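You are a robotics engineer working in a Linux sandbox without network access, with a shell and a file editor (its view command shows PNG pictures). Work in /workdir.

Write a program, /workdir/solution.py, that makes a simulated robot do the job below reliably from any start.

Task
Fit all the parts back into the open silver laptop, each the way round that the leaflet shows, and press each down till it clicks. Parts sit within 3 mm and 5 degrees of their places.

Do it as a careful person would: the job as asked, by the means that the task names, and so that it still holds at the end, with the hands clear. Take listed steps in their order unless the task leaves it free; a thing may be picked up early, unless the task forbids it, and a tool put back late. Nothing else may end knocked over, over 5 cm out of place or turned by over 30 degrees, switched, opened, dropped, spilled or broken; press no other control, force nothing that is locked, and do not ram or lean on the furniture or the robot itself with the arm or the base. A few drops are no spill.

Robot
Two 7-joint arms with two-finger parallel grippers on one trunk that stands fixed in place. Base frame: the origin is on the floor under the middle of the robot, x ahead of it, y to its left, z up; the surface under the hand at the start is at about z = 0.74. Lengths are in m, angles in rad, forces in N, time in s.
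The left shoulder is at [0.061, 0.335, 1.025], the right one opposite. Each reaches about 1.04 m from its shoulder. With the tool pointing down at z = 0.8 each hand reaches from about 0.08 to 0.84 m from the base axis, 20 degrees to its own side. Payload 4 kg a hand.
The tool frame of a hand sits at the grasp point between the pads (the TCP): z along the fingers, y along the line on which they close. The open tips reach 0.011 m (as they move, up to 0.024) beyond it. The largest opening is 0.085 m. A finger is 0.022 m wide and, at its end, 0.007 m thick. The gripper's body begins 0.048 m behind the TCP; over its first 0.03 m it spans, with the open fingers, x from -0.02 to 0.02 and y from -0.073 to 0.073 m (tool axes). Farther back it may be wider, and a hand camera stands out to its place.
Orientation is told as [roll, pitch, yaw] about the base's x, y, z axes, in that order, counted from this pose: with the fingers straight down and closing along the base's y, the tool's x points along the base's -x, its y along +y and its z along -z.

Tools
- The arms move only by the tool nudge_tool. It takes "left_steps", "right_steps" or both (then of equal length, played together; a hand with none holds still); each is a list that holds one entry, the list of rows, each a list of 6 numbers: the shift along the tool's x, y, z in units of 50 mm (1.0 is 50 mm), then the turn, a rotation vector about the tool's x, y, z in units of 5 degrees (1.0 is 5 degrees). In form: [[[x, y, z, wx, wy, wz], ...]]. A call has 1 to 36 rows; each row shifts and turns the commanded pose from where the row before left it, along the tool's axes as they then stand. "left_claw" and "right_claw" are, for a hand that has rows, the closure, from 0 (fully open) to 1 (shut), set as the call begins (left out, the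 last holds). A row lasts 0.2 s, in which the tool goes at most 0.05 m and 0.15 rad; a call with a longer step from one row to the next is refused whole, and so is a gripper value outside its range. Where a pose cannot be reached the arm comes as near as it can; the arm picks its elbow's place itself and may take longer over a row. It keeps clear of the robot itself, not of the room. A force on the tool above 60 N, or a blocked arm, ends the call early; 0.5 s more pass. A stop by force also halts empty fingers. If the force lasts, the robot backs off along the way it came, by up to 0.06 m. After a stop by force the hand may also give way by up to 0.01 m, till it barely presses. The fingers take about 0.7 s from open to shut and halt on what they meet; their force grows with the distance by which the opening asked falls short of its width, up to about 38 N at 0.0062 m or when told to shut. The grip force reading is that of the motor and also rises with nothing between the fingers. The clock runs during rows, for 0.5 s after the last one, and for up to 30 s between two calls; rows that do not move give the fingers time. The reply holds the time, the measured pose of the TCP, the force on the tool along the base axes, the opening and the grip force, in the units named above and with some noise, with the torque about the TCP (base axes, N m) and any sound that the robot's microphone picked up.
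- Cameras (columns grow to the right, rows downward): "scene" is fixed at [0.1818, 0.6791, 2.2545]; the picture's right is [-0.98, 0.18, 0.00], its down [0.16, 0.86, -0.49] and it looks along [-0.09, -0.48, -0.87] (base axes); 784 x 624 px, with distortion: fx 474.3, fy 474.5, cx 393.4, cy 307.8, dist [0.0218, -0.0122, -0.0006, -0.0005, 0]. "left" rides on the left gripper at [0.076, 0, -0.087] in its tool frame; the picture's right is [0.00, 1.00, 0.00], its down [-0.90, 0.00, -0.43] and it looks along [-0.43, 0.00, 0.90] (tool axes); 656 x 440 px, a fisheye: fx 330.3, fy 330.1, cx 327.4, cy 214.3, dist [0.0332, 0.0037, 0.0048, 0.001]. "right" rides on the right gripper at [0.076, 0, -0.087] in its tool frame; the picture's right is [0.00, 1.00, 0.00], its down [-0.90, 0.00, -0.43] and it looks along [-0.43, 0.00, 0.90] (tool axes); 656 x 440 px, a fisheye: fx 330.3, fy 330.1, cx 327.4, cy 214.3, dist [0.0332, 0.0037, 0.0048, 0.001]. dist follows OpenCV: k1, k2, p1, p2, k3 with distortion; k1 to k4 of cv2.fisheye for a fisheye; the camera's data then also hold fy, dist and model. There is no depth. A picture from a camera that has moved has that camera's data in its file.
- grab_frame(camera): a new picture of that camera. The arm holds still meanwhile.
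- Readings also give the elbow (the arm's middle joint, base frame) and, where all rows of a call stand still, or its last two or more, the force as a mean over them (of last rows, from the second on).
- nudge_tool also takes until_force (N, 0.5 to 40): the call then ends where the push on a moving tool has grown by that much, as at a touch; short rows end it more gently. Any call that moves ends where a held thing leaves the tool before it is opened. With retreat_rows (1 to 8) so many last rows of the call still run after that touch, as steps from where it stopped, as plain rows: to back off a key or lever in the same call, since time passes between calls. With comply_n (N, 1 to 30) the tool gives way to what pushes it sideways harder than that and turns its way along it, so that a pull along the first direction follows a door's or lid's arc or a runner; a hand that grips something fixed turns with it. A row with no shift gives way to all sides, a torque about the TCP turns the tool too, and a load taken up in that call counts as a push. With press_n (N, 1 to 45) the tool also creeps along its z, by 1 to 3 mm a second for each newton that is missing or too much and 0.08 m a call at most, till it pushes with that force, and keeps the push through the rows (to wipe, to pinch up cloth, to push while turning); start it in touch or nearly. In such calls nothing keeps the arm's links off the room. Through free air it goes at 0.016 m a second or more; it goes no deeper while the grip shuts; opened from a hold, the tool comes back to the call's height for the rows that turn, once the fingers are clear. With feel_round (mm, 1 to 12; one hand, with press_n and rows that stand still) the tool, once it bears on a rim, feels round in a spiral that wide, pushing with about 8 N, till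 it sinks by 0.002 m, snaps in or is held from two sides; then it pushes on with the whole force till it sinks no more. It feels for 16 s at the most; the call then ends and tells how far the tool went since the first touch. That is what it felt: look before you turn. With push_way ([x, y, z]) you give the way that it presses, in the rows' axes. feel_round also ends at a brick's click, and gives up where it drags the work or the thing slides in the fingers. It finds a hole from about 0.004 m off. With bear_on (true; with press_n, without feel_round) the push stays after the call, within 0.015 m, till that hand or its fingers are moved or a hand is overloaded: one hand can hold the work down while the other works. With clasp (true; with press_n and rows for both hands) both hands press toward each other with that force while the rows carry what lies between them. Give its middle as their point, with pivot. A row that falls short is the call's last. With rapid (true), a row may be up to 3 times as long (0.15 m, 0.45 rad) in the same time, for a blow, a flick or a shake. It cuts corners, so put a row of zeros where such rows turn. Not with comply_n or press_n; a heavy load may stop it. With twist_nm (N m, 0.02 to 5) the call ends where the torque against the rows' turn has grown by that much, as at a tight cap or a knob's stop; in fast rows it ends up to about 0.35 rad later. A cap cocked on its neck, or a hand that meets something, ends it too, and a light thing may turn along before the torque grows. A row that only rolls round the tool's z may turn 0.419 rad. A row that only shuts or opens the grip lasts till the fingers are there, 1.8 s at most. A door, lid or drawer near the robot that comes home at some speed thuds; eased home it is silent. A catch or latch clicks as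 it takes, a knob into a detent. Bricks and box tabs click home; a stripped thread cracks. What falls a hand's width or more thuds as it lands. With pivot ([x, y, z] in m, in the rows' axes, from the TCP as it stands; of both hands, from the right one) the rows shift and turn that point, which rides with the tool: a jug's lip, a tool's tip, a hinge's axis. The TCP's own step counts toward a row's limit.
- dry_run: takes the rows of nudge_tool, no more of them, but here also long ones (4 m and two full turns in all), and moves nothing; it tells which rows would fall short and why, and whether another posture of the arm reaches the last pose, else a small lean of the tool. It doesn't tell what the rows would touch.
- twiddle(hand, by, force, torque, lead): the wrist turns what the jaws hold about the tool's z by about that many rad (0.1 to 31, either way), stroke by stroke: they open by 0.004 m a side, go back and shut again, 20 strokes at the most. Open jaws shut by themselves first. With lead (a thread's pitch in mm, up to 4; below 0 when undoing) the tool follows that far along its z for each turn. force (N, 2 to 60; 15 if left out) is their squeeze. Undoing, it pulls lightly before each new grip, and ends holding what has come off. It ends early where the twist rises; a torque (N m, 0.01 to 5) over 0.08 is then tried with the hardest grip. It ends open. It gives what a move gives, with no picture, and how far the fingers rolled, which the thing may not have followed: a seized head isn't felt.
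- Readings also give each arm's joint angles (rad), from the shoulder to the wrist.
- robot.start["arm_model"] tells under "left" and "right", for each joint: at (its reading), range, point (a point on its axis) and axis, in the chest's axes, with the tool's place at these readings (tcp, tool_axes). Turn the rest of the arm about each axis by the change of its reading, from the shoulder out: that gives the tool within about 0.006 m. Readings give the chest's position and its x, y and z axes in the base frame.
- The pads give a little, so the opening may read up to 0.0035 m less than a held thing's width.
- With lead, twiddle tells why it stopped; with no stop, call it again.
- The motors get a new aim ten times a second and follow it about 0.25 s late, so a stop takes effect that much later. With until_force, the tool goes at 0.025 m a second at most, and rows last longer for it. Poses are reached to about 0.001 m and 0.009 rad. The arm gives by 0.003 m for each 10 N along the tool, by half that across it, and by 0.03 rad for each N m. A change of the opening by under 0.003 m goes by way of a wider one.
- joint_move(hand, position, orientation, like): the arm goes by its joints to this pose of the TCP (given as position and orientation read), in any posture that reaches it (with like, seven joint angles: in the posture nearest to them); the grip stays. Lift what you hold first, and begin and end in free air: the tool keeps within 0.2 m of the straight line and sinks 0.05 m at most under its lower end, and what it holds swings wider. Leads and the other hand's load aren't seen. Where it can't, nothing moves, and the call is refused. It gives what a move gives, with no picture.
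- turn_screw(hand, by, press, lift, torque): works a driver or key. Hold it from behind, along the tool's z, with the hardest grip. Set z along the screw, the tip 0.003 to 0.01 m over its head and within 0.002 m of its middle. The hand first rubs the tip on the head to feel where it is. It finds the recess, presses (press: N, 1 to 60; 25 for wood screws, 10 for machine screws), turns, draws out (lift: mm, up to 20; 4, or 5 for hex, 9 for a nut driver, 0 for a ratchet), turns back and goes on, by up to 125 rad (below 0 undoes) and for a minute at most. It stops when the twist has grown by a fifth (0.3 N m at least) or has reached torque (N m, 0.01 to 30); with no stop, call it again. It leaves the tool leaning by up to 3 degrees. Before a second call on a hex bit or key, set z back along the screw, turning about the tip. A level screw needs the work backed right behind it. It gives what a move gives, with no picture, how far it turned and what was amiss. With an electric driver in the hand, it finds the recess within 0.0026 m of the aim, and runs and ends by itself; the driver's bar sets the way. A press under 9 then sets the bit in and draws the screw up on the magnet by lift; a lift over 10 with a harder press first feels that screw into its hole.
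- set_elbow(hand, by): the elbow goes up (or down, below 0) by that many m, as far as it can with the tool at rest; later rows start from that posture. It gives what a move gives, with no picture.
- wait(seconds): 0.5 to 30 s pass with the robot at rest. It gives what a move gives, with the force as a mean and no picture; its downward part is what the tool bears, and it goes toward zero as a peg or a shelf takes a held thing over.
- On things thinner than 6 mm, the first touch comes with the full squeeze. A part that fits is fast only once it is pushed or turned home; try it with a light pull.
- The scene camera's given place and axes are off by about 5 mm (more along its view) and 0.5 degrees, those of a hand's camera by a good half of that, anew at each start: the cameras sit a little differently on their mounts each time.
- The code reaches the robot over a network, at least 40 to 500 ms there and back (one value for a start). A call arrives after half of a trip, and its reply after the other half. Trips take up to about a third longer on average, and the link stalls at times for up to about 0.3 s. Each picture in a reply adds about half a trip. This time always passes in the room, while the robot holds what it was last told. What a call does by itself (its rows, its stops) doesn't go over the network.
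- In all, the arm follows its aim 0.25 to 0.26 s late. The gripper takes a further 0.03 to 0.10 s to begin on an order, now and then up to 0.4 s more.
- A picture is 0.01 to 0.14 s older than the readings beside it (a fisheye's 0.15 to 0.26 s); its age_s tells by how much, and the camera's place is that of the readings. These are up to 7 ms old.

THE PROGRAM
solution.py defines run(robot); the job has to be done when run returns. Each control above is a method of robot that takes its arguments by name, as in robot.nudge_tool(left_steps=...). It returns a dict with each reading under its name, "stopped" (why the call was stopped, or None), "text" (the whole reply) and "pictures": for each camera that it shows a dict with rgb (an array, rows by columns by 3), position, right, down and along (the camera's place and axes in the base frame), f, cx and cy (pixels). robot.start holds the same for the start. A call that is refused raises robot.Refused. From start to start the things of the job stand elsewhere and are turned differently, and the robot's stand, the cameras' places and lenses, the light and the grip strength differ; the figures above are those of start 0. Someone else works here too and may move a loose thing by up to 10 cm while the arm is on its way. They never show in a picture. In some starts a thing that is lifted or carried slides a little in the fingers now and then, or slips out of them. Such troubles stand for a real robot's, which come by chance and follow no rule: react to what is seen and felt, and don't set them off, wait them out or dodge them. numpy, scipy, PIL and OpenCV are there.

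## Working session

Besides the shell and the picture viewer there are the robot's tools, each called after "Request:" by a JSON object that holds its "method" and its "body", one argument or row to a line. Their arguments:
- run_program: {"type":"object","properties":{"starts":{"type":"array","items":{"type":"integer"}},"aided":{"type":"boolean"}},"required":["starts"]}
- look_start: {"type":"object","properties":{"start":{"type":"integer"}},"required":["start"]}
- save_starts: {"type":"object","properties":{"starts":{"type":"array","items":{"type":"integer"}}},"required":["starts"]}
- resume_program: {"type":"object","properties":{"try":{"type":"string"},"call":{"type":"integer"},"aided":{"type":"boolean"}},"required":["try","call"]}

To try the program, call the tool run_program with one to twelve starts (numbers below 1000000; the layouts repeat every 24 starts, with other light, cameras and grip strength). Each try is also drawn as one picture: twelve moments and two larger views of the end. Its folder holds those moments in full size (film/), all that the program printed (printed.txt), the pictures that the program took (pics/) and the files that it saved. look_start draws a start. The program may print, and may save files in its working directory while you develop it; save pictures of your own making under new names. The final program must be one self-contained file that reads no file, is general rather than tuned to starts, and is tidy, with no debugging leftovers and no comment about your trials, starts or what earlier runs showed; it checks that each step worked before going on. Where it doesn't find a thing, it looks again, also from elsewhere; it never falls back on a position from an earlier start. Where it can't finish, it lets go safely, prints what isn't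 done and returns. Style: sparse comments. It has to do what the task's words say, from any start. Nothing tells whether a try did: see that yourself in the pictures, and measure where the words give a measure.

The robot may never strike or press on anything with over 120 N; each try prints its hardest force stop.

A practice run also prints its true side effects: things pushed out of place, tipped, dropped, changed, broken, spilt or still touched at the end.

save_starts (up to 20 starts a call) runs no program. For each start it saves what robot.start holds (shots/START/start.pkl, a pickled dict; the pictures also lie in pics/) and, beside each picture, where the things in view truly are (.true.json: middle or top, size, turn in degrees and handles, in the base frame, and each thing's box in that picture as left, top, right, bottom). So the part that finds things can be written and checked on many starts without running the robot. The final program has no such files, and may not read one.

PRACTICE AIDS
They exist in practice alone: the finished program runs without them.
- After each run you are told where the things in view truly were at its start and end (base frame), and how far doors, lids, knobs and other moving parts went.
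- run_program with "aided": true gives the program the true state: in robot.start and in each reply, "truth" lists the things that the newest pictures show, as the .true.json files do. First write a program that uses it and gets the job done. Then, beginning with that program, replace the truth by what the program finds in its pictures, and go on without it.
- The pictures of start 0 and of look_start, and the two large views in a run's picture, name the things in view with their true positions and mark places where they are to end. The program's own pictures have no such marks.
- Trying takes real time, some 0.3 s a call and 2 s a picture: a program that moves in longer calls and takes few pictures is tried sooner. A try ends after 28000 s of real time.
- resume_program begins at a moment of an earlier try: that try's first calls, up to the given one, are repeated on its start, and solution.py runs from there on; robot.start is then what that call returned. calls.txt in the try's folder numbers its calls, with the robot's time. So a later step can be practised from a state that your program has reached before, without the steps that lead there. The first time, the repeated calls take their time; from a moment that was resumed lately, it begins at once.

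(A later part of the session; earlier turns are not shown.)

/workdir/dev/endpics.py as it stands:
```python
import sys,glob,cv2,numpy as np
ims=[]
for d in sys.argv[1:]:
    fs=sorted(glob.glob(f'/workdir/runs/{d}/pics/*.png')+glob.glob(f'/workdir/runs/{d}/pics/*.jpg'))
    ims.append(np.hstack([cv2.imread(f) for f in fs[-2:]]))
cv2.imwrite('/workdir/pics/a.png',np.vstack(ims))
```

View /workdir/pics/a.png

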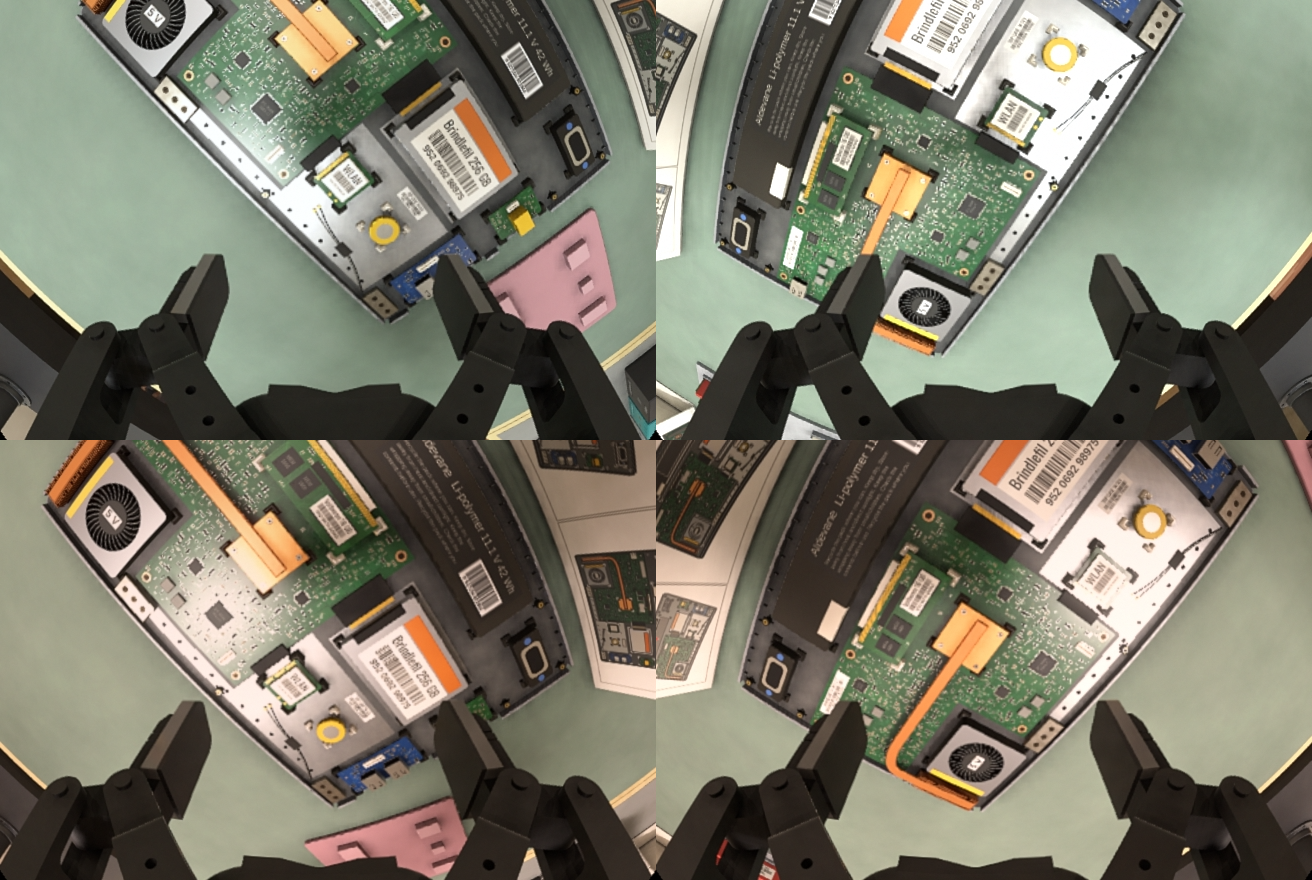

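Request:
{"method": "run_program", "body": {
  "starts": [7212,7213,7214,7215,7216,7217,7218,7219,7220,7221,7222,7223]
}}

```text
start 7212: the program ran to its end; ended at 451 s after 188 calls; force stops 0; side effects: none; picture: runs/046_start7212/film.png
truly, at the start (base frame, m): silver laptop middle [0.509, -0.01, 0.75], turned 10.0 degrees; blower fan middle [0.557, 0.192, 0.745], turned -116.0 degrees; copper heat pipe middle [0.688, 0.404, 0.744], turned -2.0 degrees; laptop ram board middle [0.685, -0.277, 0.756], turned -98.0 degrees; wifi module middle [0.772, -0.27, 0.756], turned -98.0 degrees; yellow clock cell middle [0.766, -0.318, 0.757], turned -98.0 degrees; slim disk middle [0.742, -0.165, 0.744], turned -87.0 degrees; blue port board middle [0.676, -0.356, 0.758], turned -98.0 degrees; charging board middle [0.759, -0.368, 0.76], turned -98.0 degrees; flat battery middle [0.868, 0.333, 0.745], turned -110.0 degrees; laptop speaker middle [0.781, 0.277, 0.745], turned 95.0 degrees; laptop speaker middle [0.409, 0.24, 0.745], turned -30.0 degrees; pink parts rest middle [0.718, -0.314, 0.747], turned -98.0 degrees; black video plug middle [0.675, -0.565, 0.745], turned -90.0 degrees
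truly, at the end (base frame, m): silver laptop middle [0.509, -0.011, 0.75], turned 10.0 degrees; blower fan middle [0.412, -0.105, 0.756], turned 10.0 degrees; copper heat pipe middle [0.43, -0.076, 0.759], turned 9.0 degrees; laptop ram board middle [0.467, 0.009, 0.759], turned 9.0 degrees; wifi module middle [0.565, -0.064, 0.757], turned 10.0 degrees; yellow clock cell middle [0.611, -0.058, 0.756], turned -96.0 degrees; slim disk middle [0.587, 0.011, 0.756], turned 10.0 degrees; blue port board middle [0.663, -0.041, 0.758], turned 10.0 degrees; charging board middle [0.653, 0.034, 0.76], turned 10.0 degrees; flat battery middle [0.496, 0.067, 0.756], turned 10.0 degrees; laptop speaker middle [0.625, 0.096, 0.756], turned 10.0 degrees; laptop speaker middle [0.365, 0.052, 0.756], turned 10.0 degrees; cooler fan middle [0.573, 0.688, 0.753], turned -90.0 degrees; card rack middle [0.673, 0.612, 0.747], turned -90.0 degrees
All parts have clicked home.

start 7213: the program ran to its end; ended at 536 s after 208 calls; force stops 0; side effects: none; picture: runs/046_start7213/film.png
truly, at the start (base frame, m): silver laptop middle [0.626, 0.035, 0.75], turned -81.0 degrees; blower fan middle [0.468, 0.3, 0.745], turned -164.0 degrees; copper heat pipe middle [0.648, 0.375, 0.744], turned -93.0 degrees; laptop ram board middle [0.611, -0.243, 0.756], turned -111.0 degrees; wifi module middle [0.697, -0.258, 0.756], turned -111.0 degrees; yellow clock cell middle [0.68, -0.302, 0.757], turned -111.0 degrees; slim disk middle [0.299, -0.104, 0.744], turned 173.0 degrees; blue port board middle [0.584, -0.319, 0.758], turned -111.0 degrees; charging board middle [0.662, -0.349, 0.76], turned -111.0 degrees; flat battery middle [0.844, 0.377, 0.745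], turned -56.0 degrees; laptop speaker middle [0.443, 0.381, 0.745], turned -164.0 degrees; laptop speaker middle [0.369, 0.137, 0.745], turned 36.0 degrees; pink parts rest middle [0.635, -0.287, 0.747], turned -111.0 degrees; power module middle [0.543, 0.512, 0.766], turned -90.0 degrees; black video plug middle [0.625, -0.565, 0.745], turned -90.0 degrees; red ram stick middle [0.685, 0.508, 0.763], turned -90.0 degrees
truly, at the end (base frame, m): silver laptop middle [0.626, 0.035, 0.75], turned -81.0 degrees; blower fan middle [0.533, 0.134, 0.756], turned -81.0 degrees; copper heat pipe middle [0.561, 0.115, 0.759], turned -81.0 degrees; laptop ram board middle [0.645, 0.077, 0.759], turned -81.0 degrees; wifi module middle [0.572, -0.02, 0.757], turned -81.0 degrees; yellow clock cell middle [0.577, -0.066, 0.756], turned -110.0 degrees; slim disk middle [0.647, -0.042, 0.756], turned -81.0 degrees; blue port board middle [0.594, -0.119, 0.758], turned -81.0 degrees; charging board middle [0.67, -0.109, 0.76], turned -81.0 degrees; flat battery middle [0.704, 0.048, 0.756], turned -81.0 degrees; laptop speaker middle [0.732, -0.081, 0.756], turned -81.0 degrees; laptop speaker middle [0.689, 0.179, 0.756], turned -81.0 degrees; cooler fan middle [0.523, 0.688, 0.753], turned -90.0 degrees; finned heat sink middle [0.543, 0.59, 0.763], turned -90.0 degrees; power module middle [0.543, 0.512, 0.766], turned -90.0 degrees; processor middle [0.603, 0.7, 0.756], turned -90.0 degrees
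All parts have clicked home.

start 7214: the program ran to its end; ended at 497 s after 189 calls; force stops 0; side effects: none; picture: runs/046_start7214/film.png
truly, at the start (base frame, m): silver laptop middle [0.594, -0.088, 0.75], turned 91.0 degrees; blower fan middle [0.487, 0.148, 0.745], turned -140.0 degrees; copper heat pipe middle [0.654, 0.217, 0.744], turned -82.0 degrees; laptop ram board middle [0.547, -0.391, 0.756], turned -59.0 degrees; wifi module middle [0.611, -0.331, 0.756], turned -59.0 degrees; yellow clock cell middle [0.636, -0.372, 0.757], turned -59.0 degrees; slim disk middle [0.796, -0.401, 0.744], turned -67.0 degrees; blue port board middle [0.59, -0.458, 0.758], turned -59.0 degrees; charging board middle [0.662, -0.414, 0.76], turned -59.0 degrees; flat battery middle [0.688, 0.345, 0.745], turned 0.0 degrees; laptop speaker middle [0.781, 0.089, 0.745], turned -100.0 degrees; laptop speaker middle [0.54, 0.289, 0.745], turned -118.0 degrees; pink parts rest middle [0.596, -0.398, 0.747], turned -59.0 degrees; black video plug middle [0.675, -0.665, 0.745], turned -90.0 degrees
truly, at the end (base frame, m): silver laptop middle [0.594, -0.088, 0.75], turned 91.0 degrees; blower fan middle [0.671, -0.199, 0.756], turned 91.0 degrees; copper heat pipe middle [0.647, -0.175, 0.759], turned 91.0 degrees; laptop ram board middle [0.568, -0.126, 0.759], turned 91.0 degrees; wifi module middle [0.656, -0.041, 0.757], turned 92.0 degrees; yellow clock cell middle [0.657, 0.005, 0.756], turned -60.0 degrees; slim disk middle [0.585, -0.008, 0.756], turned 90.0 degrees; blue port board middle [0.648, 0.06, 0.758], turned 91.0 degrees; charging board middle [0.572, 0.061, 0.76], turned 91.0 degrees; flat battery middle [0.515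, -0.089, 0.756], turned 91.0 degrees; laptop speaker middle [0.507, 0.043, 0.756], turned -89.0 degrees; laptop speaker middle [0.51, -0.221, 0.756], turned -89.0 degrees; cooler fan middle [0.573, 0.588, 0.753], turned -90.0 degrees; finned heat sink middle [0.593, 0.49, 0.763], turned -90.0 degrees; processor middle [0.653, 0.6, 0.756], turned -90.0 degrees; power module middle [0.593, 0.412, 0.766], turned -90.0 degrees
All parts have clicked home.

start 7215: the program ran to its end; ended at 486 s after 214 calls; force stops 0; side effects: none; picture: runs/046_start7215/film.png
truly, at the start (base frame, m): silver laptop middle [0.636, 0.021, 0.75], turned -86.0 degrees; blower fan middle [0.557, 0.393, 0.745], turned -93.0 degrees; copper heat pipe middle [0.364, 0.096, 0.744], turned -84.0 degrees; laptop ram board middle [0.574, -0.288, 0.756], turned -79.0 degrees; wifi module middle [0.655, -0.254, 0.756], turned -79.0 degrees; yellow clock cell middle [0.664, -0.301, 0.757], turned -79.0 degrees; slim disk middle [0.454, -0.084, 0.744], turned -69.0 degrees; blue port board middle [0.591, -0.366, 0.758], turned -79.0 degrees; charging board middle [0.673, -0.351, 0.76], turned -79.0 degrees; flat battery middle [0.83, 0.265, 0.745], turned 101.0 degrees; laptop speaker middle [0.586, 0.286, 0.745], turned 77.0 degrees; laptop speaker middle [0.482, 0.316, 0.745], turned 109.0 degrees; pink parts rest middle [0.617, -0.312, 0.747], turned -79.0 degrees; black video plug middle [0.625, -0.565, 0.745], turned -90.0 degrees
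truly, at the end (base frame, m): silver laptop middle [0.636, 0.021, 0.75], turned -86.0 degrees; blower fan middle [0.553, 0.128, 0.756], turned -86.0 degrees; copper heat pipe middle [0.579, 0.106, 0.759], turned -86.0 degrees; laptop ram board middle [0.66, 0.061, 0.759], turned -87.0 degrees; wifi module middle [0.578, -0.029, 0.757], turned -86.0 degrees; yellow clock cell middle [0.579, -0.075, 0.756], turned -84.0 degrees; slim disk middle [0.65, -0.058, 0.756], turned -86.0 degrees; blue port board middle [0.59, -0.129, 0.758], turned -86.0 degrees; charging board middle [0.666, -0.126, 0.76], turned -85.0 degrees; flat battery middle [0.715, 0.026, 0.756], turned -86.0 degrees; laptop speaker middle [0.714, 0.159, 0.756], turned -86.0 degrees; laptop speaker middle [0.731, -0.105, 0.756], turned -86.0 degrees; cooler fan middle [0.523, 0.688, 0.753], turned -90.0 degrees; finned heat sink middle [0.543, 0.59, 0.763], turned -90.0 degrees; power module middle [0.543, 0.512, 0.766], turned -90.0 degrees; processor middle [0.603, 0.7, 0.756], turned -90.0 degrees
fan: stopped in row 5 (left hand): the held thing left the tool; the commanded pose is now the measured one
All parts have clicked home.

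start 7216: the program ran to its end; ended at 473 s after 211 calls; force stops 0; side effects: none; picture: runs/046_start7216/film.png
truly, at the start (base frame, m): silver laptop middle [0.552, -0.041, 0.75], turned 7.0 degrees; blower fan middle [0.924, 0.175, 0.745], turned -1.0 degrees; copper heat pipe middle [0.62, 0.216, 0.744], turned 161.0 degrees; laptop ram board middle [0.54, -0.3, 0.756], turned -103.0 degrees; wifi module middle [0.627, -0.301, 0.756], turned -103.0 degrees; yellow clock cell middle [0.617, -0.347, 0.757], turned -103.0 degrees; slim disk middle [0.762, -0.489, 0.744], turned 166.0 degrees; blue port board middle [0.524, -0.378, 0.758], turned -103.0 degrees; charging board middle [0.606, -0.396, 0.76], turned -103.0 degrees; flat battery middle [0.76, 0.216, 0.745], turned -94.0 degrees; laptop speaker middle [0.429, 0.266, 0.745], turned 133.0 degrees; laptop speaker middle [0.451, 0.182, 0.745], turned 6.0 degrees; pink parts rest middle [0.57, -0.339, 0.747], turned -103.0 degrees; power module middle [0.543, 0.412, 0.766], turned -90.0 degrees
truly, at the end (base frame, m): silver laptop middle [0.552, -0.041, 0.75], turned 7.0 degrees; blower fan middle [0.451, -0.13, 0.756], turned 7.0 degrees; copper heat pipe middle [0.471, -0.103, 0.759], turned 7.0 degrees; laptop ram board middle [0.511, -0.02, 0.759], turned 7.0 degrees; wifi module middle [0.606, -0.096, 0.757], turned 8.0 degrees; yellow clock cell middle [0.651, -0.092, 0.756], turned -101.0 degrees; slim disk middle [0.63, -0.022, 0.756], turned 7.0 degrees; blue port board middle [0.705, -0.077, 0.758], turned 7.0 degrees; charging board middle [0.697, -0.002, 0.76], turned 8.0 degrees; flat battery middle [0.542, 0.038, 0.756], turned 7.0 degrees; laptop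 speaker middle [0.41, 0.028, 0.756], turned -173.0 degrees; laptop speaker middle [0.672, 0.062, 0.756], turned 7.0 degrees; cooler fan middle [0.523, 0.588, 0.753], turned -90.0 degrees; finned heat sink middle [0.543, 0.49, 0.763], turned -90.0 degrees; processor middle [0.603, 0.6, 0.756], turned -90.0 degrees; power module middle [0.543, 0.412, 0.766], turned -90.0 degrees
heat pipe: stopped in row 16 (left hand): the held thing left the tool; the commanded pose is now the measured one
All parts have clicked home.

start 7217: the program ran to its end; ended at 439 s after 184 calls; force stops 0; side effects: none; picture: runs/046_start7217/film.png
truly, at the start (base frame, m): silver laptop middle [0.521, 0.017, 0.75], turned -162.0 degrees; blower fan middle [0.664, 0.338, 0.745], turned 174.0 degrees; copper heat pipe middle [0.461, 0.297, 0.744], turned -79.0 degrees; laptop ram board middle [0.558, -0.246, 0.756], turned -113.0 degrees; wifi module middle [0.644, -0.263, 0.756], turned -113.0 degrees; yellow clock cell middle [0.625, -0.307, 0.757], turned -113.0 degrees; slim disk middle [0.894, -0.248, 0.744], turned -113.0 degrees; blue port board middle [0.528, -0.32, 0.758], turned -113.0 degrees; charging board middle [0.606, -0.353, 0.76], turned -113.0 degrees; flat battery middle [0.766, 0.423, 0.745], turned -177.0 degrees; laptop speaker middle [0.581, 0.312, 0.745], turned -58.0 degrees; laptop speaker middle [0.596, 0.23, 0.745], turned -122.0 degrees; pink parts rest middle [0.58, -0.29, 0.747], turned -113.0 degrees
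truly, at the end (base frame, m): silver laptop middle [0.521, 0.017, 0.75], turned -162.0 degrees; blower fan middle [0.604, 0.123, 0.756], turned -162.0 degrees; copper heat pipe middle [0.589, 0.094, 0.759], turned -162.0 degrees; laptop ram board middle [0.565, 0.004, 0.759], turned -161.0 degrees; wifi module middle [0.458, 0.062, 0.757], turned -162.0 degrees; yellow clock cell middle [0.414, 0.05, 0.756], turned -111.0 degrees; slim disk middle [0.447, -0.015, 0.756], turned -163.0 degrees; blue port board middle [0.364, 0.026, 0.758], turned -162.0 degrees; charging board middle [0.385, -0.047, 0.76], turned -163.0 degrees; flat battery middle [0.544, -0.058, 0.756], turned -162.0 degrees; laptop speaker middle [0.421, -0.105, 0.756], turned 17.0 degrees; laptop speaker middle [0.672, -0.025, 0.756], turned 17.0 degrees; cooler fan middle [0.573, 0.688, 0.753], turned -90.0 degrees; finned heat sink middle [0.593, 0.59, 0.763], turned -90.0 degrees; power module middle [0.593, 0.512, 0.766], turned -90.0 degrees; processor middle [0.653, 0.7, 0.756], turned -90.0 degrees
All parts have clicked home.

start 7218: the program ran to its end; ended at 469 s after 183 calls; force stops 0; side effects: none; picture: runs/046_start7218/film.png
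truly, at the start (base frame, m): silver laptop middle [0.564, 0.023, 0.75], turned 176.0 degrees; blower fan middle [0.579, 0.226, 0.745], turned -86.0 degrees; copper heat pipe middle [0.603, 0.394, 0.744], turned -73.0 degrees; laptop ram board middle [0.448, -0.229, 0.756], turned -56.0 degrees; wifi module middle [0.51, -0.166, 0.756], turned -56.0 degrees; yellow clock cell middle [0.536, -0.206, 0.757], turned -56.0 degrees; slim disk middle [0.767, -0.236, 0.744], turned -24.0 degrees; blue port board middle [0.494, -0.295, 0.758], turned -56.0 degrees; charging board middle [0.564, -0.248, 0.76], turned -56.0 degrees; flat battery middle [0.742, 0.391, 0.745], turned -86.0 degrees; laptop speaker middle [0.447, 0.286, 0.745], turned 61.0 degrees; laptop speaker middle [0.855, 0.371, 0.745], turned 147.0 degrees; pink parts rest middle [0.498, -0.235, 0.747], turned -56.0 degrees; leaflet middle [0.892, 0.084, 0.873], turned -89.0 degrees; black video plug middle [0.625, -0.515, 0.745], turned -90.0 degrees
truly, at the end (base frame, m): silver laptop middle [0.564, 0.023, 0.75], turned 176.0 degrees; blower fan middle [0.681, 0.09, 0.756], turned 176.0 degrees; copper heat pipe middle [0.656, 0.068, 0.759], turned 176.0 degrees; laptop ram board middle [0.6, -0.006, 0.759], turned 176.0 degrees; wifi module middle [0.523, 0.088, 0.757], turned 176.0 degrees; yellow clock cell middle [0.477, 0.094, 0.756], turned -56.0 degrees; slim disk middle [0.484, 0.021, 0.756], turned 176.0 degrees; blue port board middle [0.422, 0.09, 0.758], turned 175.0 degrees; charging board middle [0.414, 0.014, 0.76], turned 176.0 degrees; flat battery middle [0.558, -0.056, 0.756], turned 176.0 degrees; laptop speaker middle [0.426, -0.053, 0.756], turned 175.0 degrees; laptop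 speaker middle [0.689, -0.073, 0.756], turned 175.0 degrees; finned heat sink middle [0.543, 0.64, 0.763], turned -90.0 degrees; power module middle [0.543, 0.562, 0.766], turned -90.0 degrees; cooler fan middle [0.523, 0.738, 0.753], turned -90.0 degrees; processor middle [0.603, 0.75, 0.756], turned -90.0 degrees
All parts have clicked home.

start 7219: the program ran to its end; ended at 541 s after 203 calls; force stops 0; side effects: none; picture: runs/046_start7219/film.png
truly, at the start (base frame, m): silver laptop middle [0.552, -0.069, 0.75], turned 177.0 degrees; blower fan middle [0.46, 0.14, 0.745], turned 105.0 degrees; copper heat pipe middle [0.588, 0.187, 0.744], turned 177.0 degrees; laptop ram board middle [0.481, -0.294, 0.756], turned -103.0 degrees; wifi module middle [0.569, -0.296, 0.756], turned -103.0 degrees; yellow clock cell middle [0.558, -0.343, 0.757], turned -103.0 degrees; slim disk middle [0.717, -0.34, 0.744], turned 29.0 degrees; blue port board middle [0.465, -0.372, 0.758], turned -103.0 degrees; charging board middle [0.546, -0.391, 0.76], turned -103.0 degrees; flat battery middle [0.81, 0.328, 0.745], turned -88.0 degrees; laptop speaker middle [0.667, 0.408, 0.745], turned 7.0 degrees; laptop speaker middle [0.484, 0.332, 0.745], turned -179.0 degrees; pink parts rest middle [0.511, -0.334, 0.747], turned -103.0 degrees; power module middle [0.543, 0.462, 0.766], turned -90.0 degrees; red ram stick middle [0.685, 0.458, 0.763], turned -90.0 degrees; leaflet middle [0.858, -0.038, 0.873], turned -94.0 degrees
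truly, at the end (base frame, m): silver laptop middle [0.552, -0.07, 0.75], turned 177.0 degrees; blower fan middle [0.667, 0.001, 0.756], turned 177.0 degrees; copper heat pipe middle [0.642, -0.022, 0.759], turned 178.0 degrees; laptop ram board middle [0.588, -0.097, 0.759], turned 178.0 degrees; wifi module middle [0.508, -0.006, 0.757], turned 178.0 degrees; yellow clock cell middle [0.463, -0.002, 0.756], turned -105.0 degrees; slim disk middle [0.471, -0.074, 0.756], turned 177.0 degrees; blue port board middle [0.407, -0.007, 0.758], turned 177.0 degrees; charging board middle [0.402, -0.083, 0.76], turned 178.0 degrees; flat battery middle [0.548, -0.149, 0.756], turned 177.0 degrees; laptop speaker middle [0.416, -0.15, 0.756], turned 178.0 degrees; cooler fan middle [0.523, 0.638, 0.753], turned -90.0 degrees; finned heat sink middle [0.543, 0.54, 0.763], turned -90.0 degrees; power module middle [0.543, 0.462, 0.766], turned -90.0 degrees; processor middle [0.603, 0.65, 0.756], turned -90.0 degrees; black video plug middle [0.625, -0.615, 0.745], turned -90.0 degrees
All parts have clicked home.

start 7220: the program ran to its end; ended at 435 s after 186 calls; force stops 0; side effects: none; picture: runs/046_start7220/film.png
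truly, at the start (base frame, m): silver laptop middle [0.503, 0.036, 0.75], turned -83.0 degrees; blower fan middle [0.434, 0.408, 0.745], turned -175.0 degrees; copper heat pipe middle [0.64, 0.334, 0.744], turned -96.0 degrees; laptop ram board middle [0.521, -0.288, 0.756], turned -72.0 degrees; wifi module middle [0.596, -0.244, 0.756], turned -72.0 degrees; yellow clock cell middle [0.612, -0.289, 0.757], turned -72.0 degrees; slim disk middle [0.869, -0.328, 0.744], turned 28.0 degrees; blue port board middle [0.548, -0.363, 0.758], turned -72.0 degrees; charging board middle [0.627, -0.337, 0.76], turned -72.0 degrees; flat battery middle [0.748, 0.34, 0.745], turned -94.0 degrees; laptop speaker middle [0.894, 0.28, 0.745], turned 130.0 degrees; laptop speaker middle [0.439, 0.291, 0.745], turned -39.0 degrees; pink parts rest middle [0.567, -0.306, 0.747], turned -72.0 degrees; power module middle [0.543, 0.512, 0.766], turned -90.0 degrees; leaflet middle [0.814, -0.011, 0.873], turned -90.0 degrees; red ram stick middle [0.685, 0.508, 0.763], turned -90.0 degrees
truly, at the end (base frame, m): silver laptop middle [0.503, 0.036, 0.75], turned -83.0 degrees; blower fan middle [0.413, 0.138, 0.756], turned -83.0 degrees; copper heat pipe middle [0.44, 0.117, 0.759], turned -83.0 degrees; laptop ram board middle [0.524, 0.077, 0.759], turned -82.0 degrees; wifi module middle [0.447, -0.017, 0.757], turned -81.0 degrees; yellow clock cell middle [0.451, -0.063, 0.756], turned -71.0 degrees; slim disk middle [0.521, -0.042, 0.756], turned -82.0 degrees; blue port board middle [0.466, -0.117, 0.758], turned -83.0 degrees; charging board middle [0.541, -0.109, 0.76], turned -83.0 degrees; flat battery middle [0.581, 0.046, 0.756], turned -83.0 degrees; laptop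 speaker middle [0.605, -0.084, 0.756], turned 98.0 degrees; laptop speaker middle [0.571, 0.178, 0.756], turned 97.0 degrees; finned heat sink middle [0.543, 0.59, 0.763], turned -90.0 degrees; power module middle [0.543, 0.512, 0.766], turned -90.0 degrees; processor middle [0.603, 0.7, 0.756], turned -90.0 degrees; card rack middle [0.623, 0.612, 0.747], turned -90.0 degrees
All parts have clicked home.

start 7221: the program ran to its end; ended at 481 s after 181 calls; force stops 0; side effects: none; picture: runs/046_start7221/film.png
truly, at the start (base frame, m): silver laptop middle [0.585, -0.028, 0.75], turned -89.0 degrees; blower fan middle [0.812, 0.262, 0.745], turned -8.0 degrees; copper heat pipe middle [0.627, 0.303, 0.744], turned -103.0 degrees; laptop ram board middle [0.527, -0.303, 0.756], turned -110.0 degrees; wifi module middle [0.614, -0.316, 0.756], turned -110.0 degrees; yellow clock cell middle [0.598, -0.361, 0.757], turned -110.0 degrees; slim disk middle [0.726, -0.406, 0.744], turned 55.0 degrees; blue port board middle [0.502, -0.379, 0.758], turned -110.0 degrees; charging board middle [0.581, -0.408, 0.76], turned -110.0 degrees; flat battery middle [0.447, 0.304, 0.745], turned 1.0 degrees; laptop speaker middle [0.376, -0.036, 0.745], turned 122.0 degrees; laptop speaker middle [0.558, 0.18, 0.745], turned -160.0 degrees; pink parts rest middle [0.552, -0.346, 0.747], turned -110.0 degrees; power module middle [0.543, 0.462, 0.766], turned -90.0 degrees; red ram stick middle [0.685, 0.458, 0.763], turned -90.0 degrees; leaflet middle [0.874, -0.017, 0.873], turned -85.0 degrees
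truly, at the end (base frame, m): silver laptop middle [0.585, -0.027, 0.75], turned -89.0 degrees; blower fan middle [0.507, 0.083, 0.756], turned -89.0 degrees; copper heat pipe middle [0.532, 0.06, 0.759], turned -89.0 degrees; laptop ram board middle [0.611, 0.011, 0.759], turned -89.0 degrees; wifi module middle [0.524, -0.075, 0.757], turned -89.0 degrees; yellow clock cell middle [0.523, -0.121, 0.756], turned -111.0 degrees; slim disk middle [0.595, -0.107, 0.756], turned -89.0 degrees; blue port board middle [0.532, -0.175, 0.758], turned -89.0 degrees; charging board middle [0.608, -0.176, 0.76], turned -89.0 degrees; flat battery middle [0.664, -0.026, 0.756], turned -89.0 degrees; laptop speaker middle [0.669, 0.106, 0.756], turned -89.0 degrees; laptop speaker middle [0.674, -0.158, 0.756], turned 91.0 degrees; finned heat sink middle [0.543, 0.54, 0.763], turned -90.0 degrees; processor middle [0.603, 0.65, 0.756], turned -90.0 degrees; black video plug middle [0.625, -0.615, 0.745], turned -90.0 degrees; card rack middle [0.623, 0.562, 0.747], turned -90.0 degrees
All parts have clicked home.

start 7222: the program ran to its end; ended at 500 s after 192 calls; force stops 0; side effects: none; picture: runs/046_start7222/film.png
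truly, at the start (base frame, m): silver laptop middle [0.636, -0.1, 0.75], turned 0.0 degrees; blower fan middle [0.43, 0.172, 0.745], turned -62.0 degrees; copper heat pipe middle [0.628, 0.206, 0.744], turned -85.0 degrees; laptop ram board middle [0.556, -0.389, 0.756], turned -64.0 degrees; wifi module middle [0.625, -0.336, 0.756], turned -64.0 degrees; yellow clock cell middle [0.646, -0.379, 0.757], turned -64.0 degrees; slim disk middle [0.781, -0.306, 0.744], turned -80.0 degrees; blue port board middle [0.592, -0.461, 0.758], turned -64.0 degrees; charging board middle [0.668, -0.424, 0.76], turned -64.0 degrees; flat battery middle [0.792, 0.257, 0.745], turned -87.0 degrees; laptop speaker middle [0.579, 0.096, 0.745], turned 10.0 degrees; laptop speaker middle [0.621, 0.325, 0.745], turned 80.0 degrees; pink parts rest middle [0.604, -0.402, 0.747], turned -64.0 degrees; power module middle [0.593, 0.412, 0.766], turned -90.0 degrees; red ram stick middle [0.735, 0.408, 0.763], turned -90.0 degrees; finned heat sink middle [0.593, 0.49, 0.763], turned -90.0 degrees
truly, at the end (base frame, m): silver laptop middle [0.636, -0.099, 0.75], turned 0.0 degrees; blower fan middle [0.525, -0.176, 0.756], turned 0.0 degrees; copper heat pipe middle [0.548, -0.152, 0.759], turned 0.0 degrees; laptop ram board middle [0.598, -0.073, 0.759], turned 0.0 degrees; wifi module middle [0.683, -0.161, 0.757], turned -1.0 degrees; yellow clock cell middle [0.729, -0.163, 0.756], turned -64.0 degrees; slim disk middle [0.716, -0.091, 0.756], turned 0.0 degrees; blue port board middle [0.784, -0.155, 0.758], turned 0.0 degrees; charging board middle [0.785, -0.079, 0.76], turned 0.0 degrees; flat battery middle [0.636, -0.02, 0.756], turned 0.0 degrees; laptop speaker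 middle [0.768, -0.013, 0.756], turned 0.0 degrees; cooler fan middle [0.573, 0.588, 0.753], turned -90.0 degrees; finned heat sink middle [0.593, 0.49, 0.763], turned -90.0 degrees; processor middle [0.653, 0.6, 0.756], turned -90.0 degrees; power module middle [0.593, 0.412, 0.766], turned -90.0 degrees; pink parts rest middle [0.604, -0.402, 0.747], turned -64.0 degrees
All parts have clicked home.

start 7223: the program ran to its end; ended at 539 s after 250 calls; force stops 0; side effects: none; picture: runs/046_start7223/film.png
truly, at the start (base frame, m): silver laptop middle [0.512, 0.079, 0.75], turned 25.0 degrees; blower fan middle [0.576, 0.359, 0.745], turned 76.0 degrees; copper heat pipe middle [0.689, 0.392, 0.744], turned -90.0 degrees; laptop ram board middle [0.57, -0.189, 0.756], turned -91.0 degrees; wifi module middle [0.656, -0.172, 0.756], turned -91.0 degrees; yellow clock cell middle [0.656, -0.22, 0.757], turned -91.0 degrees; slim disk middle [0.785, -0.29, 0.744], turned -161.0 degrees; blue port board middle [0.571, -0.269, 0.758], turned -91.0 degrees; charging board middle [0.655, -0.27, 0.76], turned -91.0 degrees; flat battery middle [0.861, 0.353, 0.745], turned 15.0 degrees; laptop speaker middle [0.548, 0.461, 0.745], turned 8.0 degrees; laptop speaker middle [0.488, 0.349, 0.745], turned -178.0 degrees; pink parts rest middle [0.608, -0.221, 0.747], turned -91.0 degrees
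truly, at the end (base frame, m): silver laptop middle [0.512, 0.079, 0.75], turned 25.0 degrees; blower fan middle [0.442, -0.037, 0.756], turned 25.0 degrees; copper heat pipe middle [0.454, -0.006, 0.759], turned 25.0 degrees; laptop ram board middle [0.467, 0.086, 0.759], turned 25.0 degrees; wifi module middle [0.58, 0.042, 0.757], turned 24.0 degrees; yellow clock cell middle [0.622, 0.059, 0.756], turned -91.0 degrees; slim disk middle [0.581, 0.119, 0.756], turned 25.0 degrees; blue port board middle [0.669, 0.089, 0.758], turned 25.0 degrees; charging board middle [0.639, 0.159, 0.76], turned 25.0 degrees; flat battery middle [0.479, 0.15, 0.756], turned 25.0 degrees; laptop speaker middle [0.596, 0.212, 0.756], turned 25.0 degrees; laptop speaker middle [0.356, 0.102, 0.756], turned -155.0 degrees; finned heat sink middle [0.593, 0.64, 0.763], turned -90.0 degrees; power module middle [0.593, 0.562, 0.766], turned -90.0 degrees; cooler fan middle [0.573, 0.738, 0.753], turned -90.0 degrees; processor middle [0.653, 0.75, 0.756], turned -90.0 degrees
heat pipe: it slipped out of the fingers
heat pipe: it slipped out of the fingers
All parts have clicked home.
```

```bash
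cd /workdir && python dev/endpics.py 046_start7219 046_start7222; md5sum solution.py runs/04[56]_start72{00,23}/solution.py 2>/dev/null; echo; cat runs/04[56]_*/printed.txt | sed -E 's/^[a-z ]+: //; s/stopped in row [0-9]+ \([a-z ]+\): //' | sort | uniq -c; echo tries with slips: $(grep -lE "slipped|left the tool" runs/04[56]_*/printed.txt | wc -l)
```

```text
77a93f34cacaf8d96bf490eb697f38d8  solution.py
77a93f34cacaf8d96bf490eb697f38d8  runs/045_start7200/solution.py
77a93f34cacaf8d96bf490eb697f38d8  runs/046_start7223/solution.py

     24 All parts have clicked home.
      1 it did not click
      4 it slipped out of the fingers
      4 the fingers did not close on it as they should
      1 the fingers met something on the way down
      8 the held thing left the tool; the commanded pose is now the measured one
tries with slips: 8
```

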